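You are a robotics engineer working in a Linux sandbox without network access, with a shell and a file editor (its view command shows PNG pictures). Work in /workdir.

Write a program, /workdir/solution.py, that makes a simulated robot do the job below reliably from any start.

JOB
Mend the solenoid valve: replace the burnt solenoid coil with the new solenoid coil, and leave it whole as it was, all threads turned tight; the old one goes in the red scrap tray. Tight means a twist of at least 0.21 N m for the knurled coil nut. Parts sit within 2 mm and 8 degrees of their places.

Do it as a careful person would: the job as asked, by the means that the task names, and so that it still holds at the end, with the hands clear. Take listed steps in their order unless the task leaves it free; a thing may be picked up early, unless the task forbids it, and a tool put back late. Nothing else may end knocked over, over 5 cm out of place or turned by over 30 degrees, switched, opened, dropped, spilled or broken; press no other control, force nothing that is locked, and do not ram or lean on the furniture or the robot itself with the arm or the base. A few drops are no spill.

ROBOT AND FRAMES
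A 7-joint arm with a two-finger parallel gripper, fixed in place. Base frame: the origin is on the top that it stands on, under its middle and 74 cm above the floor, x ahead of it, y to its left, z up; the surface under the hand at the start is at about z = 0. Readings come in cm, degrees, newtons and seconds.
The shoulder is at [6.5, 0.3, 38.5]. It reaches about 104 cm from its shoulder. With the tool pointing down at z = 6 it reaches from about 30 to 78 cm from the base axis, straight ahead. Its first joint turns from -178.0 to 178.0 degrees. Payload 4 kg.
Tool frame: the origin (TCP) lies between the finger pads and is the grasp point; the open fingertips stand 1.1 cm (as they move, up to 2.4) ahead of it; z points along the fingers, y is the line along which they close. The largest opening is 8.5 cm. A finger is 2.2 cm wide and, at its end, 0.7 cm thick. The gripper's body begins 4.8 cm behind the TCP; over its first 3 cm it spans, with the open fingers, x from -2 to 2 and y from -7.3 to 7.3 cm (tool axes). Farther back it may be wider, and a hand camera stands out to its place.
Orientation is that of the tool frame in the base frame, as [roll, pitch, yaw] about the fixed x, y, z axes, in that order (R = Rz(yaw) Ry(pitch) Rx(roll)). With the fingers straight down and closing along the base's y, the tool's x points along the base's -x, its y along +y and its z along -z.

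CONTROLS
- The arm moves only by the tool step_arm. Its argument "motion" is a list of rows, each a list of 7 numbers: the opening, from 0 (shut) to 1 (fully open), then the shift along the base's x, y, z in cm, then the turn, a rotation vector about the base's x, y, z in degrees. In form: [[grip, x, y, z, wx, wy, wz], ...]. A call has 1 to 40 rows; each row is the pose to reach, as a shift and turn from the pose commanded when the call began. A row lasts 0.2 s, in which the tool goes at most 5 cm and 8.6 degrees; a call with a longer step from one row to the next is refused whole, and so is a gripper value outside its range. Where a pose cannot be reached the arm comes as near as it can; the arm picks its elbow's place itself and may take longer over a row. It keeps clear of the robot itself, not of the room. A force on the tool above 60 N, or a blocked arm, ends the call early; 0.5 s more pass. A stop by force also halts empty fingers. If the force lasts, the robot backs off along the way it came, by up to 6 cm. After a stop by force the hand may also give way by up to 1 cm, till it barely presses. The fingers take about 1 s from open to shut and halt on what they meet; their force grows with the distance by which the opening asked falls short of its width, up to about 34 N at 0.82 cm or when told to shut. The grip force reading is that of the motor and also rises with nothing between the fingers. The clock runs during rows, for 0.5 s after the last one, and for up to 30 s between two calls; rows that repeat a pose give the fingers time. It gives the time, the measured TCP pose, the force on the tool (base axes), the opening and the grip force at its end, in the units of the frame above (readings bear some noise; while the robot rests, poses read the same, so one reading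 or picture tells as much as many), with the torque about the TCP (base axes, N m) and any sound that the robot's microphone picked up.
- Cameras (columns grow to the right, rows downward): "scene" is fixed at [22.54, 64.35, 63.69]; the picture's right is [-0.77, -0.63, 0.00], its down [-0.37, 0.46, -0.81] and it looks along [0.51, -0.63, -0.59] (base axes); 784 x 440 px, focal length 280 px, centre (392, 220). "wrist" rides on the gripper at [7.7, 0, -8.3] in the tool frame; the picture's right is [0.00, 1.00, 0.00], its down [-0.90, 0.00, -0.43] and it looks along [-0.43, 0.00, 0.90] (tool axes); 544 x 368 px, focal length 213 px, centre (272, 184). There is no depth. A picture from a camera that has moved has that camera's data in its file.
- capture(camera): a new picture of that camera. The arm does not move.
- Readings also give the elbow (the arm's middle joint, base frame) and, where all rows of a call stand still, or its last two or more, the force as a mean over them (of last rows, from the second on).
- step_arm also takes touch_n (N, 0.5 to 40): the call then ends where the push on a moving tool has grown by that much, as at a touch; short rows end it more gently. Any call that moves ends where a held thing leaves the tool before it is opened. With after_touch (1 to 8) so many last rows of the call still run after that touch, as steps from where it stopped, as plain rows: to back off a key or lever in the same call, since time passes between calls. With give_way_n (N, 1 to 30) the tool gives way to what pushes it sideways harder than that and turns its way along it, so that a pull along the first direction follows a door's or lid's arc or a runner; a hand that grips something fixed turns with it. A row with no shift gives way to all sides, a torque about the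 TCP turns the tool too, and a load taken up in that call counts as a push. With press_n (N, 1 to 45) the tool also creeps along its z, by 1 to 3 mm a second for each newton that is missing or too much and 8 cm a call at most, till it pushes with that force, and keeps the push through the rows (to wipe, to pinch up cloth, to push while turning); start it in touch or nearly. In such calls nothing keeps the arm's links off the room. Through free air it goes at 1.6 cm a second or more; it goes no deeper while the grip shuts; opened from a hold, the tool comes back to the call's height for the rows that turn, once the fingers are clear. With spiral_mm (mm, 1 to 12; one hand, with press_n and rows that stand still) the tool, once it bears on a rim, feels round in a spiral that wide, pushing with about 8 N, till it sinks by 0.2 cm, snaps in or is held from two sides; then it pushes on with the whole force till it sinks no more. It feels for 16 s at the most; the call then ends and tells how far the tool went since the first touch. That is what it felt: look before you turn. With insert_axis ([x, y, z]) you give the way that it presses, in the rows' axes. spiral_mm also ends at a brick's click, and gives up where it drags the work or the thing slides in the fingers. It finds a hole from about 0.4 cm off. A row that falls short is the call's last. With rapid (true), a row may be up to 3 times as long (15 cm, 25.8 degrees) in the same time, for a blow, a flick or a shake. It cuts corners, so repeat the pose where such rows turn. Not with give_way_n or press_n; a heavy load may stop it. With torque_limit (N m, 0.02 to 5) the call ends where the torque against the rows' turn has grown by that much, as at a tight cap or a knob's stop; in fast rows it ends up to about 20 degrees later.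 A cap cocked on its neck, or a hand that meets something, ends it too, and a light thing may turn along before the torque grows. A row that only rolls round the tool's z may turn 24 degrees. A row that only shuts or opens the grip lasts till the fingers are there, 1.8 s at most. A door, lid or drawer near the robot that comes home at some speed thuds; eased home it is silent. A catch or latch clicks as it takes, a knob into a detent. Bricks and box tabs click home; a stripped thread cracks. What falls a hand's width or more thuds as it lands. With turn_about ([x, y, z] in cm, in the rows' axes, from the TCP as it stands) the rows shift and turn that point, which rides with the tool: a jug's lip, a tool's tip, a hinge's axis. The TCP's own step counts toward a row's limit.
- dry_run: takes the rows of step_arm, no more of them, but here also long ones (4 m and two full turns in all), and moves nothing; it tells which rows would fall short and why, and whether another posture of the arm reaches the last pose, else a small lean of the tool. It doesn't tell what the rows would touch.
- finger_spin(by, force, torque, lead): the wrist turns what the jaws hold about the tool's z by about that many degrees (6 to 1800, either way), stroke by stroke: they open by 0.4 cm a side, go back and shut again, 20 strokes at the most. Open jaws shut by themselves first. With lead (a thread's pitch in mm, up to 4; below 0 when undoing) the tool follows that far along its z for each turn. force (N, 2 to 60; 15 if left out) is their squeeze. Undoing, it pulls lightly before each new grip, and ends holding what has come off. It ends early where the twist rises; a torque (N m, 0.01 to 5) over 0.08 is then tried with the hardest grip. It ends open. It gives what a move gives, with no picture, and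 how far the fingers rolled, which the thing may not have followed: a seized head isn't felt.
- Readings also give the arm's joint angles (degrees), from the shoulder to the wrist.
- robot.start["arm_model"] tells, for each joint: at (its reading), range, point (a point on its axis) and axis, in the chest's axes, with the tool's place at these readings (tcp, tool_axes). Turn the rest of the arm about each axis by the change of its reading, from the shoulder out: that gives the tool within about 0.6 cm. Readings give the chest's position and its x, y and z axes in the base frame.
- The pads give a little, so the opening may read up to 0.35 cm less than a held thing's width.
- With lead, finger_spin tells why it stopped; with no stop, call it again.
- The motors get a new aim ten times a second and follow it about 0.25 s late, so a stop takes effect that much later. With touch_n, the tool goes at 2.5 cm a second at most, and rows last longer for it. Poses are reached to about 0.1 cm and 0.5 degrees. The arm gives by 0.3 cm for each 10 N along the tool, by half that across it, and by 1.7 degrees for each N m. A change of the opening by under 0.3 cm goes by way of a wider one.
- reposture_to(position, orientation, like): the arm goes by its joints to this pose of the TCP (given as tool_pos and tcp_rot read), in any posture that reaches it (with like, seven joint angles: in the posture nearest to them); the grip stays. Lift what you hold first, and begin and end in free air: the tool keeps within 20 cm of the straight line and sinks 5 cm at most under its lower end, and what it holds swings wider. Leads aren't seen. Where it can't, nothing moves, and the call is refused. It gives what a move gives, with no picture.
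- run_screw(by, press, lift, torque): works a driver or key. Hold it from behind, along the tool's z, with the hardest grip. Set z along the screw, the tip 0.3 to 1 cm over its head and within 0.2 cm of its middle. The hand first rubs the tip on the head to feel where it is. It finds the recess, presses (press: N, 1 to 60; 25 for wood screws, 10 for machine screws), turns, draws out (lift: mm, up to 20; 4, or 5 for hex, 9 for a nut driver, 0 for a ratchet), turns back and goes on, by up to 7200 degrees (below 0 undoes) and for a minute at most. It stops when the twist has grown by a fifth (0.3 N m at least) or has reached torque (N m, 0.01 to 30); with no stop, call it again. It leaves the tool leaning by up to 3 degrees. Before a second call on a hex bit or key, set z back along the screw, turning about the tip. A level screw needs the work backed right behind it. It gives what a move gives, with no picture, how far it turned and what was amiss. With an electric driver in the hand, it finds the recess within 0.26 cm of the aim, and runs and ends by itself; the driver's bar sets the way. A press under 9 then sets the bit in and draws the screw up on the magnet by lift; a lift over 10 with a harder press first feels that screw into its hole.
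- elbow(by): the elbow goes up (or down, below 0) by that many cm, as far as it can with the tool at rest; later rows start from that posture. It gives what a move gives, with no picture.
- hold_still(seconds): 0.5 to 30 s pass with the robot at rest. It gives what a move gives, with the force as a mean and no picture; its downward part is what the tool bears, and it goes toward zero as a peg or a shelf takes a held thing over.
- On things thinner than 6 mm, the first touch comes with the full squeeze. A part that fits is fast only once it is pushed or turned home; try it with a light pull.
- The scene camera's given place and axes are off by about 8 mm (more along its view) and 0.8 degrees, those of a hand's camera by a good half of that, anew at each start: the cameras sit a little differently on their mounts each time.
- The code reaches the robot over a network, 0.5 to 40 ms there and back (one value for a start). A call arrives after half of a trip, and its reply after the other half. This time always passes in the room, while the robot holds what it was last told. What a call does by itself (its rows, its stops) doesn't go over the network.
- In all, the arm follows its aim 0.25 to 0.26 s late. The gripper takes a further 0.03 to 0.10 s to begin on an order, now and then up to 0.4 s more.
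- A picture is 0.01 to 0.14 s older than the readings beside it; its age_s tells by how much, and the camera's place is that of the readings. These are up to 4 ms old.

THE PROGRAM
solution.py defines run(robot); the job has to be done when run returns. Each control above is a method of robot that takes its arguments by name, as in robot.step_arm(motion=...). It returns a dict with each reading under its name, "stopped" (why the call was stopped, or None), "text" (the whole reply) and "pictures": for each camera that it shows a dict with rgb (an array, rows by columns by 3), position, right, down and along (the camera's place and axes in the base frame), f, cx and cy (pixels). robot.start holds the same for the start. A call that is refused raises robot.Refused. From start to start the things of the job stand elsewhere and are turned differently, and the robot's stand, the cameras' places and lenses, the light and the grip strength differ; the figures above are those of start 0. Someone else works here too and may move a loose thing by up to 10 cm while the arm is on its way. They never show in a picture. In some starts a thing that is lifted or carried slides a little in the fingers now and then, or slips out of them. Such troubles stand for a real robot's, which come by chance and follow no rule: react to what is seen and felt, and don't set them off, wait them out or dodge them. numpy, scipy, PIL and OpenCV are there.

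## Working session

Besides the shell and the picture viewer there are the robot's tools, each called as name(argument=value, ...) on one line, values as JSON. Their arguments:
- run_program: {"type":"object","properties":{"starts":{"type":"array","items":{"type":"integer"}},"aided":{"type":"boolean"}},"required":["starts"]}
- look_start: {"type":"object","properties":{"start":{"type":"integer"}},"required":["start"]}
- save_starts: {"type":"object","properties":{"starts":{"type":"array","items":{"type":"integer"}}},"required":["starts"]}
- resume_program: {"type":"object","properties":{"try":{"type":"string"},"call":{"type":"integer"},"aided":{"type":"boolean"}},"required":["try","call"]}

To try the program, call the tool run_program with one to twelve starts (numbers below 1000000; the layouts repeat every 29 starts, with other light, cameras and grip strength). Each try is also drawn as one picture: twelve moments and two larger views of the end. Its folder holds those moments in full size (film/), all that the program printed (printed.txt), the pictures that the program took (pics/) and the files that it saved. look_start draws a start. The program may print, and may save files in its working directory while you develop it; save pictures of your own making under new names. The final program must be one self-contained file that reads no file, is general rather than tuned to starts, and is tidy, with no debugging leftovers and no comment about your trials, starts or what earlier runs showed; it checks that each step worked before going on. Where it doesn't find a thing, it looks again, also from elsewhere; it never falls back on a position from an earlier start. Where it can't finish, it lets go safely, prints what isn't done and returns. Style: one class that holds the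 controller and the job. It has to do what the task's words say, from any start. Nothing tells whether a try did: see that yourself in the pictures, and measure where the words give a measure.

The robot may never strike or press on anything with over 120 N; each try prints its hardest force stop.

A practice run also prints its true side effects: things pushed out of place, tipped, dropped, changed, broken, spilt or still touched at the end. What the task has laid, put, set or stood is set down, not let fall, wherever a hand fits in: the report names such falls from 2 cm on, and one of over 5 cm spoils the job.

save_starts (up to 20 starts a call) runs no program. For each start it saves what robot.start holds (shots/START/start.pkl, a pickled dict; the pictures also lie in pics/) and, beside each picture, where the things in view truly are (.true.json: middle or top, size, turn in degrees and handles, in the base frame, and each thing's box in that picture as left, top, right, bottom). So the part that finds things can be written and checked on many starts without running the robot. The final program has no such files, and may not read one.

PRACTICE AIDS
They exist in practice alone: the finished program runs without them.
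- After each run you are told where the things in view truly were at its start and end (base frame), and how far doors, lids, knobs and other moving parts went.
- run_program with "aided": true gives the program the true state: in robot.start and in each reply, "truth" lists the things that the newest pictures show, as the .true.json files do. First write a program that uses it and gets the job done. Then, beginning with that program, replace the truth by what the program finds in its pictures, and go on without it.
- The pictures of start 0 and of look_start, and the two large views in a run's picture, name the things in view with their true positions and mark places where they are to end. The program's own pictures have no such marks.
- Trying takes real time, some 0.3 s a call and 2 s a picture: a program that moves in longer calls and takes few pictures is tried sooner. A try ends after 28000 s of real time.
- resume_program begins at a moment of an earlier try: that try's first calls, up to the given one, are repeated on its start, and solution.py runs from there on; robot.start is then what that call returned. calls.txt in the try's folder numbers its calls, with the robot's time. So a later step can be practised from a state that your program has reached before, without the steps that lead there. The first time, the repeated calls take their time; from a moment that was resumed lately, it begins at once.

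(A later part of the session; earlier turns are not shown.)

```bash
cd /workdir && sed -n 430,860p part2.py
```

```text
            on_it, round_it = ((pick(view.tones, project(view, points), BRASS) > 0).mean()
                               for points in (carry(match.pose, NUT.spot), match.pose[:3, 3] + circle(2.4, 0)))
            match.quality = (match.quality + KNURL_ALLOWANCE) * (on_it > 0.25 and round_it < 0.15)
        if lying(match.pose) and match.quality > FAIR_MATCH:
            self.examine_ends(part, match)
        elif part is self.nut and part.fell:
            face = project(view, match.pose[:3, 3] + np.vstack([circle(r, part.half) for r in (0.6, 0.75, 0.9)]))
            bored = np.linalg.norm(pick(view.slope, face), axis=1).mean() > 0.07 * pick(view.image, face, 0).mean()
            match.pose = place(match.pose[:3, 3], turn([180 * bored, 0, 0]))
        return match

    def examine_ends(self, part, match):
        """Looks at each end of a lying part: a bright ring round a dark hole is a coil's top, or the nut's bottom.

        What lacks the part's colours from above, or from both ends, was a mere picture of it.
        """
        ways, contrasts, colours = (match.pose, match.pose @ TOPSY), [], []
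        for way in ways:
            view = self.look_at(carry(way, 17 * UP), LOOK_HEIGHT, bearing(way[:3, 2]))
            ring, hole = (project(view, carry(way, circle(r, part.half))) + grid(2, 1)[:, None] for r in (1.1, 0.3))
            contrast = (pick(view.image, ring, 1).mean(1) / (pick(view.image, hole, 1).mean(1) + 1)).max()
            contrasts.append(contrast if pick(view.free, ring).all() else EVEN_CONTRAST)
            colours.append(likeness(view, part.model, match.pose, self.others(part), grid(2, 1)).colour)
        marked = ways[np.argmax(contrasts)]
        match.pose = marked if part.lug else marked @ TOPSY
        match.quality *= match.colour > 0.45 and max(colours) > 0.2

    def seen_on_stem(self, part):
        """Looks at the stem, from a second side if need be; if the part is on it, notes how it sits."""
        others, front = self.others(part), self.face_valve()
        aside = np.copysign(45, wrap(bearing(self.stem) - bearing(front[:3, 0])))
        for pose in (front, nudge(front, np.r_[0, 0, 1.5, 0, 0, aside])):
            self.travel(pose)
            view, heights = self.look(), np.arange(part.seat, STEM_TOP + part.half + 0.5, 0.8)
            match = best_of(view, part.model, [raised(self.valve, z) for z in heights], ON_STEM, others)
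            if part.lug:
                match = best_of(view, part.model, spun(match.pose, 15), ON_STEM, others)
            if match.quality > 0.5 and match.colour > 0.3:
                seated = match.pose[2, 3] < part.seat + (0.9 if part is self.spacer else 0.3)
                part.pose = place(self.stem + (part.seat if seated else match.pose[2, 3]) * UP,
                                  turn(bearing(match.pose[:3, 0]) * UP))
                part.fell = False
                return True
        return False

    def search(self, part):
        """Spots where the part may be, each twice at most: its last place, then all round it, then along the bench."""
        last, tried = self.stem if part.pose is None else part.pose[:3, 3], []
        route = [(last, 36, None)]
        route += [(last + reach * heading(angle), 34, angle) for reach in (14, 32) for angle in range(0, 360, 60)]
        route += [(60 * heading(angle), 34, angle)
                  for angle in np.clip(bearing(self.stem) + np.array([-35, -65, 0, 35, 65]), -150, 150)]
        if part.pose is not None and last[2] < 5:
            yield last
        for point, height, azimuth in route:
            for spot in self.sightings(self.look_at(point, height, azimuth), part)[:3]:
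                if sum(apart(spot, earlier) < 1.5 for earlier in tried) < 2:
                    tried.append(spot)
                    yield spot

    def find(self, part):
        """Notes where the part is now. Failing a clear match it may have been knocked over, and a fair one will do."""
        if part.pose is not None and apart(part.pose[:3, 3], self.stem) < 8 and self.seen_on_stem(part):
            return
        best = Bag(quality=0)
        for spot in self.search(part):
            best = max(best, self.close_look(part, spot), key=lambda match: match.quality)
            if best.quality > CLEAR_MATCH:
                break
        if best.quality < CLEAR_MATCH and not part.fell:
            part.fell = True
            return self.find(part)
        if best.quality < FAIR_MATCH:
            raise RuntimeError(f'the {part.name} is not to be found')
        part.pose = best.pose
        self.note_footprint(part.model, part.pose)
        if tilt(part.pose) < 8 and self.obstacles(part).query(part.pose[:3, 3])[0] > part.radius + 1.5:
            part.fell = False

    def gauge(self):
        """Measures how the held part sits in the fingers: any may have sagged, and a fallen coil may have swung."""
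        part, view = self.held, self.look()
        pads, swings = self.tool @ place(1.6 * UP), part.fell and part.lug
        swung = [pads @ place(axes=turn([0, lean, 0])) @ np.linalg.inv(pads) @ part.pose
                 for lean in (range(-60, 61, 10) if swings else (0, -7, 7))]
        matches = [best_of(view, part.model, [raised(pose, -sag) for pose in swung], ANYHOW, reach=6, tries=2)
                   for sag in np.arange(0, part.half + 0.3, 0.4)]
        drift_cost = 0 if swings else 25
        match = max(matches, key=lambda match: match.evidence - drift_cost * apart(match.pose[:3, 3], part.pose[:3, 3]))
        if match.quality < 0.4:
            return False
        if part is self.nut and apart(match.pose[:3, 3], part.pose[:3, 3]) < KNURL_BLUR:
            match.pose[:2, 3] = part.pose[:2, 3]
        part.pose, part.grip = match.pose, np.linalg.inv(self.tool) @ match.pose
        return True

    # ------------------------------------------------------------ taking up and setting down

    def pinch(self, part, axes, depth):
        """The tool pose with these axes whose fingertips come to depth on the part's axis, as far as its lug allows."""
        fingers, axis = axes[:, 2], part.pose[:3, 2]
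        end = axis if fingers @ axis < 0.05 else -axis
        aslant = fingers - (fingers @ end) * end
        if part.lug and abs(axes[:, 1] @ part.pose[:3, 0]) > 0.6:
            depth = max(depth, 1.35)
        tip = part.pose[:3, 3] + (depth + 1.1 * np.linalg.norm(aslant)) * end + aslant
        pose = place(tip - 2.2 * fingers, axes)
        return raised(pose, max(0, self.support(tip) + 0.1 - lowest_corner(pose, 2 * part.radius)))

    def grasps(self, part):
        """Ways to take a part off the bench, as (cost, tool pose); the cheap ones let a fallen part be stood up.

        One that is far off may also be taken round its middle, whichever way it lies.
        """
        for pitch in (45, 52, 60) if far_off(part.pose) else ():
            pose = posed(part.pose[:3, 3], bearing(part.pose[:3, 3] - SHOULDER), pitch) @ place(-1.2 * UP)
            yield 8 + pitch / 40, raised(pose, max(0, 0.1 - lowest_corner(pose, 2 * part.radius)))
        lug = bearing(part.pose[:3, 0] if part.lug else self.valve[:3, 0])
        if tilt(part.pose) < 25:
            for swing, pitch in itertools.product(range(-180, 180, 10), (0, 12, 20, 28, 36)):
                pose = self.pinch(part, posed(0, lug + swing, pitch)[:3, :3], part.depth - 2.2)
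                awkward = not in_reach(posed(self.stem + 15 * UP, bearing(self.valve[:3, 0]) + swing))
                cost = abs(swing) / 120 + 3 * (pitch > 0) + pitch / 10
                yield cost + part.lug * ((35 < abs(swing) < 145) + 3 * awkward), pose
            return
        axis = part.pose[:3, 2]
        if lying(part.pose):
            ways = [(bearing(axis) + swing, roll) for swing in (0, 180) for roll in (0, -12, 12, -24, 24)]
        else:
            ways = [(lug + swing, 0) for swing in range(0, 360, 15)]
        for (azimuth, roll), pitch in itertools.product(ways, PITCHES):
            pose = self.pinch(part, turn(roll * axis) @ posed(0, azimuth, pitch)[:3, :3], -1)
            upright = righting(np.linalg.inv(pose) @ part.pose)
            cost = min(extra + np.abs(wrap(upright + quarter - np.array(PITCHES))).min() / 10
                       for quarter, extra in ((0, 0), (90, 3), (-90, 3)))
            on_lug = part.lug * abs(pose[:3, 1] @ part.pose[:3, 0])
            yield cost * (part is not self.burnt) + abs(pitch) / 40 + abs(roll) / 10 + on_lug, pose

    def choose(self, options, gap, obstacles):
        """Of these (cost, tool pose) the best pose that the arm reaches with room around the hand."""
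        best, least = None, np.inf
        for cost, pose in sorted(options, key=lambda option: option[0]):
            if cost < least and in_reach(pose, FULL_STRETCH) and in_reach(raised(pose, 15), FULL_STRETCH):
                room = self.room([raised(pose, rise) for rise in (0, 2, 5, 9)], gap, obstacles)
                cost += 2 * max(0, 1.5 - room) + (10 - 20 * room) * (room < 0)
                cost += 20 * (not (in_reach(pose) and in_reach(raised(pose, 15))))
                cost += sum(15 * max(0, 1 - unlikeness(pose, other) / 6) for other in self.blocked)
                if cost < least:
                    best, least = pose, cost
        if best is None:
            raise RuntimeError('a place that the hand has to go to is out of reach')
        return best

    def take(self, part):
        """Grips the part, which has just been found, and lifts it."""
        if self.on_stem(part) and part is self.nut:
            return self.unscrew()
        if self.on_stem(part):
            swing = wrap(bearing(part.pose[:3, 0]) - bearing(self.stem)) if part.lug else 0
            pose = self.face_valve(max(part.pose[2, 3] + part.depth, PALM_STOP))
            if part.lug:
                pose = posed(pose[:3, 3], bearing(self.stem) + (swing if abs(swing) < 150 else wrap(swing + 180)))
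            self.opening = (2 * part.radius + 1.8) / 8.5
            self.travel(raised(pose, 20 - pose[2, 3]))
            self.move(raised(pose, 1.5))
        else:
            self.opening = (2 * part.radius + (4 if far_off(part.pose) and part.fell else 2.2)) / 8.5
            options = [(cost + 2 * abs(aside), place(aside * np.cross(UP, pose[:3, 1])) @ pose)
                       for cost, pose in self.grasps(part) for aside in ((0, -0.6, 0.6) if part.fell else (0,))]
            pose = self.choose(options, 8.5 * self.opening, self.obstacles(part))
            self.travel(raised(pose, 4 + part.half))
            match = best_of(self.look(), part.model, [part.pose], ON_LEVEL, self.others(part), reach=4)
            if match.quality < (0.3 if part.fell else 0.45):
                raise InterruptedError(f'the {part.name} is no longer where it was')
            pose[:3, 3] += match.pose[:3, 3] - part.pose[:3, 3]
            part.pose = match.pose
        if self.move(pose, pace=0.5, touch_n=8):
            self.blocked.append(pose)
            self.move(raised(self.tool, 4))
            raise InterruptedError(f'the fingers met something on their way to the {part.name}')
        self.settle(pose, 0.08)
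        self.clasp(part)
        self.lift()

    def clasp(self, part):
        wide = self.opening
        self.jaws(0)
        if not 2 * part.radius - 0.6 < self.gap < 2 * part.radius + 1.3:
            self.jaws(wide)
            raise InterruptedError(f'the fingers missed the {part.name}')
        self.held, part.grip = part, np.linalg.inv(self.tool) @ part.pose
        part.grip[1, 3] *= self.gap > 2 * part.radius + 0.4

    def let_go(self):
        self.held = None
        self.jaws(min(1.0, (self.gap + 1.7) / 8.5))

    def lower(self, pose):
        """Sets the held part down by touch, with the tool at about this pose; a place that fails is not used again."""
        part = self.held
        try:
            self.travel(raised(pose, 4.5))
            if not self.move(raised(pose, -1.5), pace=0.3, touch_n=3) or self.tool[2, 3] > pose[2, 3] + 1.2:
                raise InterruptedError(f'the {part.name} found no footing')
        except InterruptedError:
            if self.held:
                self.shunned.append((pose @ part.grip)[:3, 3])
            raise
        self.let_go()
        self.move(raised(self.tool, 6))

    def resting(self, point, azimuth, pitch):
        """The tool pose at which the held part rests on this point."""
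        part, pose = self.held, posed(0, azimuth, pitch)
        lie = pose @ part.grip
        bottom = min(carry(lie, part.model.edge)[:, 2].min(), lowest_corner(pose, self.gap))
        return place(point - lie[:3, 3] * FLAT - bottom * UP) @ pose

    def footings(self, outward):
        """Ways to set the held part down, as (cost, azimuth, pitch).

        Within 30 degrees of upright it rights itself. Else it is laid with its top outward, ready for a better grip.
        """
        part = self.held
        if tilt(part.grip) > 170:
            front = bearing(self.valve[:3, 0]) + part.lug * bearing(part.grip[:3, 0])
            return [(abs(swing) / 60, front + swing, 0) for swing in (0, -30, 30, -60, 60, 180)]
        ways, exact = [], np.clip(righting(part.grip), PITCHES[0], PITCHES[-1])
        for swing, pitch in itertools.product(range(-135, 136, 15), (*PITCHES, exact)):
            lie = posed(0, outward + swing, pitch) @ part.grip
            cost = abs(pitch) / 40 + abs(swing) / 120
            if tilt(lie) < 30:
                ways.append((cost + tilt(lie) / 9, outward + swing, pitch))
            elif abs(tilt(lie) - 90) < 25:
                askew = abs(wrap(bearing(lie[:3, 2]) - outward))
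                ways.append((cost + 5 + abs(tilt(lie) - 90) / 5 + askew / 60, outward + swing, pitch))
        return ways or [(abs(swing) / 60, outward + swing, 0) for swing in (0, -60, 60)]

    def park(self):
        """Sets the held part down on free bench near the valve, as nearly upright as the grip allows."""
        part = self.held
        self.gauge()
        tipped, obstacles, depth = tilt(part.grip) <= 170, self.obstacles(part), self.open_bench()
        cells = CELLS[::3, ::3][depth[::3, ::3] > 7]
        cells = cells[(apart(cells) > 45) & (apart(cells) < (57 if tipped else 68))]
        space = np.minimum(obstacles.query(cells + UP)[0], 10 if tipped else 7.5)
        detour = (apart(cells, part.pose[:3, 3]) + apart(cells, self.stem)) / (12 if tipped else 20)
        cost = detour - space + 30 * (space < 5) - np.minimum(pick(depth, cells - CELLS[0, 0]), 16) / 8
        cost += sum(6 * (apart(cells, spot) < 10) for spot in self.shunned)
        options = [(cost[index] + extra, self.resting(cells[index], azimuth, pitch)) for index in np.argsort(cost)[:30]
                   for extra, azimuth, pitch in self.footings(bearing(cells[index]))]
        part.fell = part.fell or tipped
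        self.lower(self.choose(options, self.gap + 2.1, obstacles))

    def fetch(self, part):
        """Ends with the part held straight in the fingers over the stem, standing it up and gripping anew as needed."""
        for attempt in range(8):
            self.find(part)
            if attempt > 1:
                self.shunned.append(part.pose[:3, 3])
            self.take(part)
            straight = not part.fell and self.gauge() and part.grip[2, 2] < -np.cos(np.radians(8))
            if straight and in_reach(self.mounting(part, 20)):
                return
            self.park()
        raise RuntimeError(f'the {part.name} could not be gripped straight')

    # ------------------------------------------------------------ taking the valve apart

    def nut_grip(self, side):
        """The tool pose round the nut at the start of a stroke: side is -1 for undoing, 1 for doing up."""
        return posed(self.stem + (self.nut.pose[2, 3] + self.nut.depth) * UP, bearing(self.stem) + side * STROKE / 2)

    def unscrew(self):
        """Turns the nut back, stroke by stroke, till a light pull lifts it; ends holding it."""
        nut = self.nut
        self.opening = 0.5
        self.travel(raised(self.nut_grip(-1), 3.5))
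        for _ in range(16):
            self.settle(self.nut_grip(-1), 0.08)
            self.clasp(nut)
            self.held = None
            self.twist(STROKE)
            nut.pose = raised(nut.pose, THREAD_PITCH * STROKE / 360)
            if nut.pose[2, 3] > nut.seat + 0.75 * THREAD_LENGTH:
                height = self.tool[2, 3]
                self.step(np.outer([0.2, 0.4, 0.6, 0.6, 0.6, 0.6], [0, 0, 1, 0, 0, 0]))
                if self.tool[2, 3] > height + 0.35 and self.gap > 2:
                    self.held = nut
                    return self.lift()
                self.step([[0, 0, -0.6, 0, 0, 0]] * 2)
            self.jaws(0.47)
            self.twist(-STROKE)
            if nut.pose[2, 3] > nut.seat + 1.3 * THREAD_LENGTH:
                break
        raise InterruptedError('the nut does not come off')

    def take_off(self, part):
        """Takes the part off the stem and parks it; one that fell off on the way is looked for and left."""
        self.find(part)
        if self.on_stem(part):
            self.take(part)
            self.park()

    def scrap(self):
        """Sets the burnt coil down in the tray, and sees that it is there."""
        part = self.burnt
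        for _ in range(5):
            self.find(self.tray)
            self.find(part)
            if self.in_tray(part.pose[:3, 3]):
                return
            self.take(part)
            self.gauge()
            self.find(self.tray)
            middle = self.tray.pose[:3, 3] + TRAY_FLOOR * UP
            options = [(abs(swing) / 120 + pitch / 10 + near / 2,
                        self.resting(middle - near * unit(middle * FLAT), bearing(middle) + swing, pitch))
                       for swing in range(-150, 151, 30) for pitch in (0, 6, 12, 18, 24, 30) for near in (0, 1.5)]
            self.lower(self.choose(options, self.gap + 2.1, self.obstacles(part)))
        raise RuntimeError('the burnt coil is not in the tray')

    # ------------------------------------------------------------ putting it together

    def mounting(self, part, height):
        """The tool pose that holds the part on the stem's line with its middle at this height."""
        if part.lug:
            return raised(self.valve, height) @ np.linalg.inv(part.grip)
        pose = self.nut_grip(1) if part is self.nut else self.face_valve()
        return place(self.stem + height * UP - (pose @ part.grip)[:3, 3]) @ pose

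    def hover(self, part):
        """Brings the held part into line just over the stem's tip."""
        height = STEM_TOP + 1.2 + part.half
        self.travel(self.mounting(part, height))
        if not self.gauge():
            raise InterruptedError(f'the {part.name} sits askew in the fingers')
        self.settle(self.mounting(part, height))

    def slide_down(self, part):
        """Lowers the held part along the stem, feeling for the way where it catches, and lets go at its seat."""
        for aside in [0 * UP] + [0.12 * heading(angle) for angle in (0, 180, 90, 270)] + [0 * UP]:
            self.hover(part)
            goal = place(aside) @ self.mounting(part, part.seat - 0.5)
            goal[2, 3] = max(goal[2, 3], PALM_STOP)
            self.settle(raised(goal, self.tool[2, 3] - goal[2, 3]))
            self.move(goal, pace=0.4, touch_n=6)
            if self.tool[2, 3] < goal[2, 3] + 1.2:
                return self.let_go()
            self.lift()
        raise InterruptedError(f'the {part.name} does not go down the stem')

    def misturned(self, part):
        return wrap(bearing(part.pose[:3, 0]) - bearing(self.valve[:3, 0])) if part.lug else 0

    def put_on(self, part):
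        """Puts the part on the stem and sees that it is down, a coil with its lug towards the ports."""
        for _ in range(5):
            if self.seated(part) and abs(self.misturned(part)) < 4:
                return
            self.fetch(part)
            self.slide_down(part)
            self.lift()
            if not self.seen_on_stem(part):
                part.fell = True
                self.find(part)
        raise RuntimeError(f'the {part.name} does not sit right')

    def start_thread(self):
        nut = self.nut
        self.fetch(nut)
        self.hover(nut)
        touched = self.move(self.mounting(nut, nut.seat), pace=0.2, touch_n=4)
        if not touched or nut.pose[2, 3] > nut.seat + THREAD_LENGTH + 0.5:
            raise InterruptedError('the nut does not sit on the thread')
        self.held = None

    def screw_on(self):
        """Runs the nut down, stroke by stroke, and tightens it once it is seen to be home."""
        nut, jams = self.nut, 0
        self.start_thread()
        nut.pose = raised(self.valve, nut.seat)
        for _ in range(16):
            stiff = self.twist(-STROKE, torque_limit=0.17)
            self.jaws(0.47)
            if stiff:
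                self.lift()
                if not self.seen_on_stem(nut):
                    nut.fell = True
                    raise InterruptedError('the nut came off the stem')
                self.settle(self.nut_grip(1), 0.08)
                if self.seated(nut) and self.tighten():
                    return self.lift()
                jams += nut.pose[2, 3] > nut.seat + THREAD_LENGTH / 2
                if jams > 2:
                    raise InterruptedError('the nut jams on its thread')
            self.settle(self.nut_grip(1), 0.08)
            self.clasp(nut)
            self.held = None
        raise InterruptedError('the nut does not come tight')

    def tighten(self):
        """Tells whether the twist rose to a torque well over the one that counts as tight."""
        for torque in TORQUES:
            self.reading = self.robot.finger_spin(by=90, force=30, lead=10 * THREAD_PITCH, torque=torque)
            self.opening = 0.47
            if 'twist' in (self.reading['stopped'] or ''):
                return True
        return False

    def inspect(self):
        """A last look at the whole valve and at the way that each coil faces."""
        self.travel(self.face_valve())
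        view = self.look()
        for part in (self.upper, self.new):
            poses = [raised(self.valve, part.seat) @ place(axes=turn(angle * UP)) for angle in range(-45, 46, 15)]
            part.pose = best_of(view, part.model, poses, ON_STEM, self.others(part)).pose
            if abs(self.misturned(part)) > 8:
                raise RuntimeError(f'the {part.name} has turned on the stem')
        if likeness(view, self.others(self.burnt), np.eye(4)).quality < 0.6:
            raise RuntimeError('the valve does not look whole')


def run(robot):
    ValveRepair(robot).run()
```

```bash
cd /workdir && cat dev.py; for f in fault.py fault2.py fault3.py; do echo "== $f"; cat $f; done; cat lg.sh
```

```text
import pickle as _pk, time as _tm, traceback as _tb, functools as _ft
np.set_printoptions(precision=2, suppress=True, linewidth=200)
_L=[]; _S=[]; _D=[0]
def _d(x):
    if isinstance(x,Bag) and hasattr(x,'name'): return x.name
    if isinstance(x,Bag) and hasattr(x,'colour'): return f'q{x.quality:.2f}/c{x.colour:.2f}@{_d(x.pose)}'
    if isinstance(x,Bag): return 'view'
    if isinstance(x,np.ndarray) and x.shape==(4,4): return f'{x[:3,3]}y{bearing(x[:3,0]):.0f}t{tilt(x):.0f}'
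    if isinstance(x,(list,tuple)): return '('+','.join(map(_d,x))+')'
    if isinstance(x,float): return f'{x:.2f}'
    return str(x)[:40]
def _wrap(name):
    f=getattr(ValveRepair,name)
    def g(self,*a,**k):
        if name=='move' and not k: return f(self,*a,**k)
        n=len(_L); _L.append(''); _D[0]+=1; t=self.reading['time']; r=''
        try:
            res=f(self,*a,**k); r=_d(res) if res is not None else ''; return res
        except Exception as e: r='!!'+repr(e)[:90]; raise
        finally:
            _D[0]-=1; p=[x for x in a if isinstance(x,Bag) and hasattr(x,'name')] or ([self.held] if self.held else [])
            x=''
            if name in('find','seen_on_stem','gauge','take') and p and p[0].pose is not None: x=_d(p[0].pose)
            if name=='gauge' and p: x+=' grip '+_d(p[0].grip)+f' gap {self.gap}'
            if name in('move','twist','lower','tighten','clasp','look_at','overlook'): x=f"{_d(self.tool)} F{self.reading['force']} T{self.reading['wrist_torque'][2]} g{self.gap} {self.reading['grip_force']} q{[round(v) for v in self.reading['joint angles']]}"
            _L[n]=f"{t:6.1f} {' '*_D[0]}{name}{_d([v for v in a if name not in ('move','choose')])} -> {r} {x}"
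    setattr(ValveRepair,name,g)
for _n in 'find_valve find take_off scrap put_on screw_on inspect take park lower fetch gauge seen_on_stem sightings examine_ends close_look look_at unscrew hover slide_down tighten move twist clasp recover valve_in choose overlook'.split(): _wrap(_n)
import sys as _sys
_best=best_of
def best_of(view,model,*a,**k):
    m=_best(view,model,*a,**k); fr=_sys._getframe(1); p=fr.f_locals.get('part')
    if p is not None: _Q.append((fr.f_code.co_name,p.name,p.fell,len(_S)-1,round(float(m.quality),2),round(float(m.colour),2)))
    return m
_Q=[]
_look=ValveRepair.look
def _lk(self):
    rb=self.robot; c=rb.capture(camera='wrist'); pic=dict(c['pictures']['wrist'])
    T=[t for t in c.get('truth') or [] if 'tilt' in t]
    _S.append(dict(pic=pic,p=self.tool[:3,3],R=self.tool[:3,:3],gap=self.gap,truth=c.get('truth'),mount=self.mount,t=self.reading['time'],valve=self.valve,poses={p.name:p.pose for p in self.parts+[self.tray]}))
    _L.append(f"{self.reading['time']:6.1f} {' '*_D[0]}#{len(_S)-1}")
    self.robot=Bag(capture=lambda camera: c)
    try: return _look(self)
    finally: self.robot=rb
ValveRepair.look=_lk
def run(robot):
    job=ValveRepair(robot); t=_tm.time()
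    try: globals().get('_main',ValveRepair.run)(job)
    except Exception: _L.append(_tb.format_exc()); print(_tb.format_exc()[-500:])
    finally:
        open('log.txt','w').write('\n'.join(_L)+'\n'); _pk.dump(_S,open('shots.pkl','wb')); _pk.dump(_Q,open('q.pkl','wb'))
        print('real',round(_tm.time()-t),'troubles',[l.split('!!')[1].split('(',1)[1][5:28] for l in _L if '!!' in l and l[7]!=' '][:8])
== fault.py

import random as _rnd
def _main(job):
    rs=_rnd.Random(int(job.robot.start['pictures']['wrist']['rgb'].astype(int).sum())+_SEED)
    budget={p.name:1 for p in rs.sample(job.parts,_NDROP)}
    plain=job.step
    def step(rows,**g):
        p=job.held
        if p and budget.get(p.name) and not g and len(rows)>5 and np.abs(np.array(rows)[-1,:3]).max()>3:
            k=rs.randrange(1,len(rows)-2)
            z=p.pose[2,3]+rows[k][2]
            if z>_ZMIN and rs.random()<_P and not (apart(p.pose[:3,3]+np.array(rows[k][:3]),job.stem)<0.6 and z<17.5):
                budget[p.name]-=1
                m=[[0.,*map(float,r)] for r in rows[:k]]+[[1.,*map(float,r)] for r in rows[k:k+3]]
                job.reading=job.robot.step_arm(motion=m)
                job.reading=job.robot.step_arm(motion=[[1.]+[0.]*6]*3)
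                _L.append(f"{job.reading['time']:6.1f} DROP {p.name} {_d(job.tool)}")
                return plain(np.zeros((2,6)))
        return plain(rows,**g)
    job.step=step
    job.run()
== fault2.py

import random as _rnd
def _main(job):
    rs=_rnd.Random(int(job.robot.start['pictures']['wrist']['rgb'].astype(int).sum())+_SEED)
    todo={p.name for p in rs.sample([job.nut,job.upper,job.new],2)}
    lower,hover=job.lower,job.hover
    def lw(pose):
        p=job.held
        if p.name not in todo: return lower(pose)
        todo.discard(p.name)
        spot=(pose@p.grip)[:3,3]*FLAT
        job.travel(raised(pose,12))
        job.move(raised(job.resting(spot,bearing(spot),rs.choice([55,62])),rs.choice([1,3,6,9])))
        job.reading=job.robot.step_arm(motion=[[1.]+[0.]*6]*3)
        job.reading=job.robot.step_arm(motion=[[1.,0,0,k,0,0,0] for k in (2,4,6,8,8)])
        _L.append(f"{job.reading['time']:6.1f} DROP {p.name} {_d(job.tool)}")
        job.step(np.zeros((2,6)))
    def hv(part):
        if part.name in todo and part is job.new: job.park()
        return hover(part)
    job.lower,job.hover=lw,hv
    job.run()
== fault3.py

import random as _rnd
def _main(job):
    rs=_rnd.Random(int(job.robot.start['pictures']['wrist']['rgb'].astype(int).sum())+_SEED)
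    todo={job.nut.name, rs.choice([job.upper.name,job.spacer.name])}
    hover=job.hover
    def hv(p):
        if p.name not in todo: return hover(p)
        todo.discard(p.name)
        spot=carry(job.valve,np.array([rs.choice([1,1,-1])*(5.6+p.radius+rs.random()*1.2),rs.uniform(-4,4),0]))
        opts=[(rs.random(),job.resting(spot,a,0)) for a in range(0,360,10)]
        pose=raised(job.choose(opts,job.gap+3,job.obstacles(p)),1.0)
        job.travel(raised(pose,20))
        job.move(pose,pace=0.6,touch_n=5)
        job.reading=job.robot.step_arm(motion=[[(job.gap+1.5)/8.5]+[0.]*6]*3)
        job.reading=job.robot.step_arm(motion=[[(job.gap)/8.5,0,0,k,0,0,0] for k in (2,4,6,9,12,15,18,18)])
        _L.append(f"{job.reading['time']:6.1f} DROP {p.name} {_d(job.tool)} {carry(np.linalg.inv(job.valve),spot)}")
        job.step(np.zeros((2,6)))
    job.hover=hv
    job.run()
#!/bin/bash
# lg.sh run pattern n
awk -v p="$2" '$0~p{f=1} f' runs/$1/log.txt | grep -v -e 'twist(' -e 'clasp(coil nut' -e sightings -e ' #[0-9]*$' | sed -e 's/ T[-0-9.]* g/ g/' -e 's/  */ /g' -e 's/\[ /[/g' | head -${3:-40} | cut -c1-${4:-140}
```

```bash
cd /workdir && (cat part1.py part2.py dev.py; echo '_SEED=1'; cat fault3.py) > solution.py && python -c "import solution"
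```

```text
(no output)
```

run_program(starts=[203,204,205,206,207,208,209,210], aided=true)

```text
start 203: the program ran to its end; ended at 825 s after 416 calls; force stops 0; side effects: none; picture: runs/059_start203/film.png
truly, at the start (base frame, cm): solenoid coil middle [53.4, -3.5, 2.2], turned 136.0 degrees; coil spacer middle [52.3, -15.6, 10.3], turned -45.0 degrees; solenoid coil middle [52.0, -15.9, 12.8], turned -45.0 degrees; knurled coil nut middle [52.3, -15.6, 15.8], turned -45.0 degrees; burnt solenoid coil middle [52.0, -15.9, 7.7], turned -45.0 degrees; red scrap tray top [73.5, -32.5, 0.4], turned -45.0 degrees; leaflet middle [70.3, 6.7, 13.3], turned -53.0 degrees
truly, at the end (base frame, cm): solenoid coil middle [52.0, -15.9, 7.7], turned -42.0 degrees; coil spacer middle [52.4, -15.6, 10.2], turned 99.0 degrees; solenoid coil middle [52.0, -15.9, 12.8], turned -45.0 degrees; knurled coil nut middle [52.3, -15.6, 15.8], turned 35.0 degrees; burnt solenoid coil middle [74.0, -32.7, 2.6], turned 66.0 degrees; red scrap tray top [73.5, -32.5, 0.4], turned -45.0 degrees; leaflet middle [70.3, 6.7, 13.3], turned -53.0 degrees; scrap tray middle [73.5, -32.5, 1.5], turned -45.0 degrees
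real 979 troubles ['spacer slipped out of t', 'coil nut slipped out of']

start 204: the program ran to its end; ended at 1086 s after 552 calls; force stops 0; side effects: none; picture: runs/059_start204/film.png
truly, at the start (base frame, cm): solenoid coil middle [42.0, 13.1, 2.2], turned -67.0 degrees; coil spacer middle [43.8, 31.1, 10.3], turned 45.0 degrees; solenoid coil middle [44.2, 30.8, 12.8], turned 45.0 degrees; knurled coil nut middle [43.8, 31.1, 15.8], turned 45.0 degrees; burnt solenoid coil middle [44.2, 30.8, 7.7], turned 45.0 degrees; red scrap tray top [60.8, 52.3, 0.4], turned 45.0 degrees
truly, at the end (base frame, cm): solenoid coil middle [44.1, 30.8, 7.7], turned 45.0 degrees; coil spacer middle [43.9, 31.1, 10.2], turned 44.0 degrees; solenoid coil middle [44.2, 30.7, 12.8], turned 45.0 degrees; knurled coil nut middle [43.8, 31.1, 15.8], turned -142.0 degrees; burnt solenoid coil middle [61.1, 52.3, 2.6], turned 133.0 degrees; red scrap tray top [60.8, 52.3, 0.4], turned 45.0 degrees; leaflet middle [19.5, 40.9, 13.3], turned 35.0 degrees; scrap tray middle [60.8, 52.3, 1.5], turned 45.0 degrees
real 1196 troubles ['spacer slipped out of t', 'sound coil slipped out ', 'coil nut slipped out of', 'coil nut slipped out of', 'coil nut slipped out of', 'coil nut slipped out of', 'coil nut slipped out of']

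start 205: the program ran to its end; ended at 799 s after 414 calls; force stops 0; side effects: none; picture: runs/059_start205/film.png
truly, at the start (base frame, cm): solenoid coil middle [32.2, 49.7, 2.2], turned 20.0 degrees; coil spacer middle [19.0, 53.0, 10.3], turned 90.0 degrees; solenoid coil middle [19.5, 53.0, 12.8], turned 90.0 degrees; knurled coil nut middle [19.0, 53.0, 15.8], turned 90.0 degrees; burnt solenoid coil middle [19.5, 53.0, 7.7], turned 90.0 degrees; red scrap tray top [16.0, 80.0, 0.4], turned 90.0 degrees
truly, at the end (base frame, cm): solenoid coil middle [19.4, 52.9, 7.7], turned 88.0 degrees; coil spacer middle [19.0, 53.0, 10.2], turned 90.0 degrees; solenoid coil middle [19.5, 53.0, 12.8], turned 90.0 degrees; knurled coil nut middle [19.0, 53.0, 15.8], turned 1.0 degrees; burnt solenoid coil middle [15.9, 79.5, 2.6], turned 170.0 degrees; red scrap tray top [16.0, 80.0, 0.4], turned 90.0 degrees; scrap tray middle [16.0, 80.0, 1.5], turned 90.0 degrees; leaflet middle [-15.6, 46.0, 13.3], turned 88.0 degrees
real 936 troubles ['fingers missed the new ', 'sound coil slipped out ', 'coil nut slipped out of']

start 206: the program ran to its end; ended at 882 s after 443 calls; force stops 0; side effects: none; picture: runs/059_start206/film.png
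truly, at the start (base frame, cm): solenoid coil middle [33.5, 37.8, 2.2], turned 99.0 degrees; coil spacer middle [19.0, 53.0, 10.3], turned 90.0 degrees; solenoid coil middle [19.5, 53.0, 12.8], turned 90.0 degrees; knurled coil nut middle [19.0, 53.0, 15.8], turned 90.0 degrees; burnt solenoid coil middle [19.5, 53.0, 7.7], turned 90.0 degrees; red scrap tray top [16.0, 80.0, 0.4], turned 90.0 degrees
truly, at the end (base frame, cm): solenoid coil middle [19.5, 53.0, 7.7], turned 90.0 degrees; solenoid coil middle [19.4, 53.0, 12.8], turned 88.0 degrees; knurled coil nut middle [19.0, 53.0, 15.8], turned 92.0 degrees; burnt solenoid coil middle [15.9, 79.7, 2.6], turned 168.0 degrees; red scrap tray top [16.0, 80.0, 0.4], turned 90.0 degrees; leaflet middle [-2.1, 48.0, 13.3], turned 86.0 degrees; scrap tray middle [16.0, 80.0, 1.5], turned 90.0 degrees
real 987 troubles ['sound coil slipped out ', 'sound coil slipped out ', 'sound coil slipped out ', 'coil nut slipped out of']

start 207: the program ran to its end; ended at 1059 s after 558 calls; force stops 0; side effects: none; picture: runs/059_start207/film.png
truly, at the start (base frame, cm): solenoid coil middle [43.3, -1.5, 2.2], turned 29.0 degrees; coil spacer middle [52.3, -15.6, 10.3], turned -45.0 degrees; solenoid coil middle [52.0, -15.9, 12.8], turned -45.0 degrees; knurled coil nut middle [52.3, -15.6, 15.8], turned -45.0 degrees; burnt solenoid coil middle [52.0, -15.9, 7.7], turned -45.0 degrees; red scrap tray top [73.5, -32.5, 0.4], turned -45.0 degrees
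truly, at the end (base frame, cm): solenoid coil middle [52.0, -15.8, 7.7], turned -47.0 degrees; coil spacer middle [52.4, -15.5, 10.2], turned -39.0 degrees; solenoid coil middle [51.9, -15.9, 12.8], turned -45.0 degrees; knurled coil nut middle [52.3, -15.6, 15.8], turned -83.0 degrees; burnt solenoid coil middle [73.6, -32.5, 2.6], turned 67.0 degrees; red scrap tray top [73.5, -32.5, 0.4], turned -45.0 degrees; leaflet middle [68.5, 4.3, 13.3], turned -52.0 degrees; scrap tray middle [73.5, -32.5, 1.5], turned -45.0 degrees
real 1126 troubles ['coil nut slipped out of', 'spacer slipped out of t', 'coil nut slipped out of']

start 208: the program ran to its end; ended at 757 s after 385 calls; force stops 0; side effects: none; picture: runs/059_start208/film.png
truly, at the start (base frame, cm): solenoid coil middle [55.3, 17.7, 2.2], turned 156.0 degrees; coil spacer middle [48.0, 26.0, 10.3], turned 0.0 degrees; solenoid coil middle [48.0, 25.5, 12.8], turned 0.0 degrees; knurled coil nut middle [48.0, 26.0, 15.8], turned 0.0 degrees; burnt solenoid coil middle [48.0, 25.5, 7.7], turned 0.0 degrees; red scrap tray top [75.0, 29.0, 0.4], turned 0.0 degrees
truly, at the end (base frame, cm): solenoid coil middle [48.0, 25.5, 7.7], turned 1.0 degrees; coil spacer middle [48.1, 25.9, 10.2], turned 0.0 degrees; solenoid coil middle [48.0, 25.5, 12.8], turned 0.0 degrees; knurled coil nut middle [48.0, 26.0, 15.8], turned -87.0 degrees; burnt solenoid coil middle [75.4, 29.1, 2.6], turned 111.0 degrees; red scrap tray top [75.0, 29.0, 0.4], turned 0.0 degrees; scrap tray middle [75.0, 29.0, 1.5], turned 0.0 degrees; leaflet middle [51.8, 59.7, 13.3], turned -17.0 degrees
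real 827 troubles ['sound coil slipped out ', 'coil nut slipped out of']

start 209: the program ran to its end; ended at 888 s after 454 calls; force stops 0; side effects: none; picture: runs/059_start209/film.png
truly, at the start (base frame, cm): solenoid coil middle [42.3, -2.6, 2.2], turned -14.0 degrees; coil spacer middle [52.3, -15.6, 10.3], turned -45.0 degrees; solenoid coil middle [52.0, -15.9, 12.8], turned -45.0 degrees; knurled coil nut middle [52.3, -15.6, 15.8], turned -45.0 degrees; burnt solenoid coil middle [52.0, -15.9, 7.7], turned -45.0 degrees; red scrap tray top [73.5, -32.5, 0.4], turned -45.0 degrees; leaflet middle [62.0, 4.9, 13.3], turned -56.0 degrees
truly, at the end (base frame, cm): solenoid coil middle [52.0, -15.9, 7.7], turned -45.0 degrees; coil spacer middle [52.4, -15.6, 10.2], turned -45.0 degrees; solenoid coil middle [52.0, -15.9, 12.8], turned -45.0 degrees; knurled coil nut middle [52.3, -15.6, 15.8], turned 34.0 degrees; burnt solenoid coil middle [73.8, -32.6, 2.6], turned 67.0 degrees; red scrap tray top [73.5, -32.5, 0.4], turned -45.0 degrees; leaflet middle [62.5, 5.4, 13.3], turned -55.0 degrees; scrap tray middle [73.5, -32.5, 1.5], turned -45.0 degrees
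real 1046 troubles ['spacer slipped out of t', 'sound coil slipped out ', 'sound coil is no longer', 'coil nut slipped out of', 'coil nut slipped out of']

start 210: the program ran to its end; ended at 751 s after 396 calls; force stops 0; side effects: none; picture: runs/059_start210/film.png
truly, at the start (base frame, cm): solenoid coil middle [37.9, 30.0, 2.2], turned 99.0 degrees; coil spacer middle [34.0, 48.0, 10.3], turned 90.0 degrees; solenoid coil middle [34.5, 48.0, 12.8], turned 90.0 degrees; knurled coil nut middle [34.0, 48.0, 15.8], turned 90.0 degrees; burnt solenoid coil middle [34.5, 48.0, 7.7], turned 90.0 degrees; red scrap tray top [31.0, 75.0, 0.4], turned 90.0 degrees
truly, at the end (base frame, cm): solenoid coil middle [34.5, 48.0, 7.7], turned 91.0 degrees; coil spacer middle [34.0, 47.9, 10.2], turned -76.0 degrees; solenoid coil middle [34.4, 48.0, 12.8], turned 90.0 degrees; knurled coil nut middle [34.0, 48.0, 15.8], turned 100.0 degrees; burnt solenoid coil middle [31.2, 75.6, 2.6], turned 153.0 degrees; red scrap tray top [31.0, 75.0, 0.4], turned 90.0 degrees; leaflet middle [12.7, 49.0, 13.3], turned 93.0 degrees; scrap tray middle [31.0, 75.0, 1.5], turned 90.0 degrees
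real 893 troubles ['coil nut slipped out of', 'spacer slipped out of t', 'sound coil slipped out ', 'coil nut slipped out of']
```

```bash
cd /workdir && cp final_v9.py solution.py
```

```text
(no output)
```

```bash
cd /workdir && md5sum solution.py final_v9.py && ls runs | tail -10 && for s in 203 204 205 206 207 208 209 210; do echo "== $s"; grep -c . runs/059_start$s/log.txt; grep '!!' runs/059_start$s/log.txt | awk '{print $1,$2}' | head -0; cat runs/059_start$s/printed.txt | cut -c1-200; done
```

```text
db9ef32984ef7b00242daf9e2bb12732  solution.py
db9ef32984ef7b00242daf9e2bb12732  final_v9.py
058_start1058
058_start1059
059_start203
059_start204
059_start205
059_start206
059_start207
059_start208
059_start209
059_start210
== 203
382
real 979 troubles ['spacer slipped out of t', 'coil nut slipped out of']
== 204
547
real 1196 troubles ['spacer slipped out of t', 'sound coil slipped out ', 'coil nut slipped out of', 'coil nut slipped out of', 'coil nut slipped out of', 'coil nut slipped out of', 'coil nut slipped 
== 205
380
real 936 troubles ['fingers missed the new ', 'sound coil slipped out ', 'coil nut slipped out of']
== 206
411
real 987 troubles ['sound coil slipped out ', 'sound coil slipped out ', 'sound coil slipped out ', 'coil nut slipped out of']
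== 207
563
real 1126 troubles ['coil nut slipped out of', 'spacer slipped out of t', 'coil nut slipped out of']
== 208
339
real 827 troubles ['sound coil slipped out ', 'coil nut slipped out of']
== 209
422
real 1046 troubles ['spacer slipped out of t', 'sound coil slipped out ', 'sound coil is no longer', 'coil nut slipped out of', 'coil nut slipped out of']
== 210
364
real 893 troubles ['coil nut slipped out of', 'spacer slipped out of t', 'sound coil slipped out ', 'coil nut slipped out of']
```

```bash
cd /workdir && (cat part1.py part2.py dev.py; echo '_SEED=2'; cat fault2.py) > solution.py && python -c "import solution"
```

```text
(no output)
```

run_program(starts=[211,212,213,214,215,216,217,218], aided=true)

```text
start 211: the program ran to its end; ended at 832 s after 413 calls; force stops 0; side effects: none; picture: runs/060_start211/film.png
truly, at the start (base frame, cm): solenoid coil middle [27.8, 41.9, 2.2], turned 100.0 degrees; coil spacer middle [19.0, 53.0, 10.3], turned 90.0 degrees; solenoid coil middle [19.5, 53.0, 12.8], turned 90.0 degrees; knurled coil nut middle [19.0, 53.0, 15.8], turned 90.0 degrees; burnt solenoid coil middle [19.5, 53.0, 7.7], turned 90.0 degrees; red scrap tray top [16.0, 80.0, 0.4], turned 90.0 degrees; leaflet middle [-15.7, 45.5, 13.3], turned 79.0 degrees
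truly, at the end (base frame, cm): solenoid coil middle [19.5, 53.0, 7.7], turned 92.0 degrees; solenoid coil middle [19.5, 53.0, 12.8], turned 90.0 degrees; knurled coil nut middle [19.0, 53.0, 15.8], turned -52.0 degrees; burnt solenoid coil middle [15.8, 79.1, 2.6], turned 170.0 degrees; red scrap tray top [16.0, 80.0, 0.4], turned 90.0 degrees; scrap tray middle [16.0, 80.0, 1.5], turned 90.0 degrees; leaflet middle [-15.7, 45.5, 13.3], turned 79.0 degrees
real 538 troubles ['coil nut slipped out of', 'new coil slipped out of']

start 212: the program ran to its end; ended at 914 s after 445 calls; force stops 0; side effects: none; picture: runs/060_start212/film.png
truly, at the start (base frame, cm): solenoid coil middle [16.9, 70.4, 2.2], turned 99.0 degrees; coil spacer middle [26.0, 52.0, 10.3], turned -90.0 degrees; solenoid coil middle [25.5, 52.0, 12.8], turned -90.0 degrees; knurled coil nut middle [26.0, 52.0, 15.8], turned -90.0 degrees; burnt solenoid coil middle [25.5, 52.0, 7.7], turned -90.0 degrees; red scrap tray top [29.0, 25.0, 0.4], turned -90.0 degrees
truly, at the end (base frame, cm): solenoid coil middle [25.5, 52.0, 7.7], turned -90.0 degrees; solenoid coil middle [25.5, 52.0, 12.8], turned -90.0 degrees; knurled coil nut middle [26.0, 52.0, 15.8], turned -5.0 degrees; burnt solenoid coil middle [29.4, 25.5, 2.6], turned 130.0 degrees; red scrap tray top [29.0, 25.0, 0.4], turned -90.0 degrees; leaflet middle [56.3, 61.5, 13.3], turned -85.0 degrees; scrap tray middle [29.0, 25.0, 1.5], turned -90.0 degrees
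real 639 troubles ['sound coil slipped out ', 'new coil slipped out of', 'fingers missed the new ', 'sound coil is no longer', 'sound coil is no longer', 'sound coil is no longer', 'sound coil is no longer', 'sound coil is no longer']

start 213: the program ran to its end; ended at 840 s after 420 calls; force stops 0; side effects: none; picture: runs/060_start213/film.png
truly, at the start (base frame, cm): solenoid coil middle [61.3, 37.5, 2.2], turned -143.0 degrees; coil spacer middle [55.2, 18.4, 10.3], turned -135.0 degrees; solenoid coil middle [54.8, 18.7, 12.8], turned -135.0 degrees; knurled coil nut middle [55.2, 18.4, 15.8], turned -135.0 degrees; burnt solenoid coil middle [54.8, 18.7, 7.7], turned -135.0 degrees; red scrap tray top [38.2, -2.8, 0.4], turned -135.0 degrees
truly, at the end (base frame, cm): solenoid coil middle [54.9, 18.7, 7.7], turned -136.0 degrees; solenoid coil middle [54.8, 18.7, 12.8], turned -137.0 degrees; knurled coil nut middle [55.2, 18.4, 15.8], turned -139.0 degrees; burnt solenoid coil middle [38.6, -3.0, 2.6], turned 78.0 degrees; red scrap tray top [38.2, -2.8, 0.4], turned -135.0 degrees; leaflet middle [84.9, 6.3, 13.3], turned -139.0 degrees; scrap tray middle [38.2, -2.8, 1.5], turned -135.0 degrees
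real 580 troubles ['sound coil slipped out ', 'burnt coil slipped out ', 'new coil slipped out of']

start 214: the program ran to its end; ended at 701 s after 361 calls; force stops 0; side effects: none; picture: runs/060_start214/film.png
truly, at the start (base frame, cm): solenoid coil middle [44.4, 23.7, 2.2], turned 145.0 degrees; coil spacer middle [36.8, 31.1, 10.3], turned 45.0 degrees; solenoid coil middle [37.1, 30.8, 12.8], turned 45.0 degrees; knurled coil nut middle [36.8, 31.1, 15.8], turned 45.0 degrees; burnt solenoid coil middle [37.1, 30.8, 7.7], turned 45.0 degrees; red scrap tray top [53.7, 52.3, 0.4], turned 45.0 degrees; leaflet middle [10.4, 54.0, 13.3], turned 47.0 degrees
truly, at the end (base frame, cm): solenoid coil middle [29.4, 33.5, 1.9], turned 135.0 degrees; coil spacer middle [53.0, 19.0, 0.5], turned 45.0 degrees; solenoid coil middle [44.3, 12.8, 2.2], turned 49.0 degrees; knurled coil nut middle [50.5, 30.3, 0.9], turned -6.0 degrees; burnt solenoid coil middle [53.9, 52.4, 2.6], turned 134.0 degrees; red scrap tray top [53.7, 52.3, 0.4], turned 45.0 degrees; leaflet middle [10.4, 54.0, 13.3], turned 47.0 degrees; scrap tray middle [53.7, 52.3, 1.5], turned 45.0 degrees
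Stopped: the fingers met something on their way to the new coil. Not done: fit the new coil; fit the spacer; fit the sound coil; screw the nut tight; check the tray; check the valve.
real 468 troubles ['coil nut slipped out of', 'new coil slipped out of', 'new coil slipped out of', 'new coil slipped out of', 'fingers met something o', 'fingers met something o', 'fingers met something o', 'fingers met something o']

start 215: the program ran to its end; ended at 784 s after 394 calls; force stops 0; side effects: none; picture: runs/060_start215/film.png
truly, at the start (base frame, cm): solenoid coil middle [42.3, 30.5, 2.2], turned -25.0 degrees; coil spacer middle [34.0, 38.0, 10.3], turned 90.0 degrees; solenoid coil middle [34.5, 38.0, 12.8], turned 90.0 degrees; knurled coil nut middle [34.0, 38.0, 15.8], turned 90.0 degrees; burnt solenoid coil middle [34.5, 38.0, 7.7], turned 90.0 degrees; red scrap tray top [31.0, 65.0, 0.4], turned 90.0 degrees; leaflet middle [4.8, 44.3, 13.3], turned 100.0 degrees
truly, at the end (base frame, cm): solenoid coil middle [34.5, 38.0, 7.7], turned 91.0 degrees; coil spacer middle [34.0, 38.0, 10.2], turned 74.0 degrees; solenoid coil middle [34.5, 38.0, 12.8], turned 90.0 degrees; knurled coil nut middle [34.0, 38.0, 15.8], turned -82.0 degrees; burnt solenoid coil middle [31.2, 65.2, 2.6], turned 149.0 degrees; red scrap tray top [31.0, 65.0, 0.4], turned 90.0 degrees; leaflet middle [4.8, 44.3, 13.3], turned 100.0 degrees; scrap tray middle [31.0, 65.0, 1.5], turned 90.0 degrees
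real 553 troubles ['coil nut slipped out of', 'new coil slipped out of', 'arm is too folded to ri', 'sound coil is no longer']

start 216: the program ran to its end; ended at 939 s after 456 calls; force stops 0; side effects: none; picture: runs/060_start216/film.png
truly, at the start (base frame, cm): solenoid coil middle [28.6, 41.2, 2.2], turned 108.0 degrees; coil spacer middle [29.0, 53.0, 10.3], turned 90.0 degrees; solenoid coil middle [29.5, 53.0, 12.8], turned 90.0 degrees; knurled coil nut middle [29.0, 53.0, 15.8], turned 90.0 degrees; burnt solenoid coil middle [29.5, 53.0, 7.7], turned 90.0 degrees; red scrap tray top [26.0, 80.0, 0.4], turned 90.0 degrees; leaflet middle [2.9, 48.7, 13.3], turned 78.0 degrees
truly, at the end (base frame, cm): solenoid coil middle [29.5, 53.0, 7.7], turned 89.0 degrees; solenoid coil middle [29.5, 53.0, 12.8], turned 89.0 degrees; knurled coil nut middle [29.0, 53.0, 15.8], turned 174.0 degrees; burnt solenoid coil middle [26.4, 80.3, 2.6], turned 162.0 degrees; red scrap tray top [26.0, 80.0, 0.4], turned 90.0 degrees; leaflet middle [2.9, 48.7, 13.3], turned 78.0 degrees; scrap tray middle [26.0, 80.0, 1.5], turned 90.0 degrees
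real 649 troubles ['sound coil slipped out ', 'new coil slipped out of', 'sound coil slipped out ']

start 217: the program ran to its end; ended at 879 s after 436 calls; force stops 0; side effects: none; picture: runs/060_start217/film.png
truly, at the start (base frame, cm): solenoid coil middle [34.7, 40.4, 2.2], turned -69.0 degrees; coil spacer middle [19.0, 53.0, 10.3], turned 90.0 degrees; solenoid coil middle [19.5, 53.0, 12.8], turned 90.0 degrees; knurled coil nut middle [19.0, 53.0, 15.8], turned 90.0 degrees; burnt solenoid coil middle [19.5, 53.0, 7.7], turned 90.0 degrees; red scrap tray top [16.0, 80.0, 0.4], turned 90.0 degrees; leaflet middle [-8.7, 45.7, 13.3], turned 84.0 degrees
truly, at the end (base frame, cm): solenoid coil middle [19.5, 53.0, 7.7], turned 88.0 degrees; solenoid coil middle [19.5, 53.0, 12.8], turned 89.0 degrees; knurled coil nut middle [19.0, 53.0, 15.8], turned 171.0 degrees; burnt solenoid coil middle [16.1, 80.4, 2.6], turned 171.0 degrees; red scrap tray top [16.0, 80.0, 0.4], turned 90.0 degrees; leaflet middle [-8.7, 45.7, 13.3], turned 84.0 degrees; scrap tray middle [16.0, 80.0, 1.5], turned 90.0 degrees
real 604 troubles ['sound coil slipped out ', 'fingers missed the new ', 'new coil slipped out of']

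start 218: the program ran to its end; ended at 594 s after 277 calls; force stops 0; side effects: wm lower on the floor; picture: runs/060_start218/film.png
truly, at the start (base frame, cm): solenoid coil middle [36.8, 34.9, 2.2], turned 21.0 degrees; coil spacer middle [29.0, 53.0, 10.3], turned 90.0 degrees; solenoid coil middle [29.5, 53.0, 12.8], turned 90.0 degrees; knurled coil nut middle [29.0, 53.0, 15.8], turned 90.0 degrees; burnt solenoid coil middle [29.5, 53.0, 7.7], turned 90.0 degrees; red scrap tray top [26.0, 80.0, 0.4], turned 90.0 degrees
truly, at the end (base frame, cm): solenoid coil middle [155.3, 91.3, -72.1], turned -34.0 degrees; coil spacer middle [50.0, 45.8, 0.5], turned 90.0 degrees; solenoid coil middle [41.5, 52.0, 2.2], turned 90.0 degrees; knurled coil nut middle [38.5, 42.7, 0.9], turned -35.0 degrees; burnt solenoid coil middle [26.0, 79.8, 2.6], turned 163.0 degrees; red scrap tray top [26.0, 80.0, 0.4], turned 90.0 degrees; leaflet middle [-45.1, 53.0, 13.3], turned -90.0 degrees
Stopped: the new coil is not to be found. Not done: fit the new coil; fit the spacer; fit the sound coil; screw the nut tight; check the tray; check the valve.
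real 430 troubles ['coil nut slipped out of', 'new coil slipped out of', 'new coil slipped out of', 'new coil is not to be f']
```

```bash
cd /workdir && cp final_v9.py solution.py
```

```text
(no output)
```

```bash
cd /workdir && ./lg.sh 060_start214 'DROP new' 110 190
```

```text
(no output)
```

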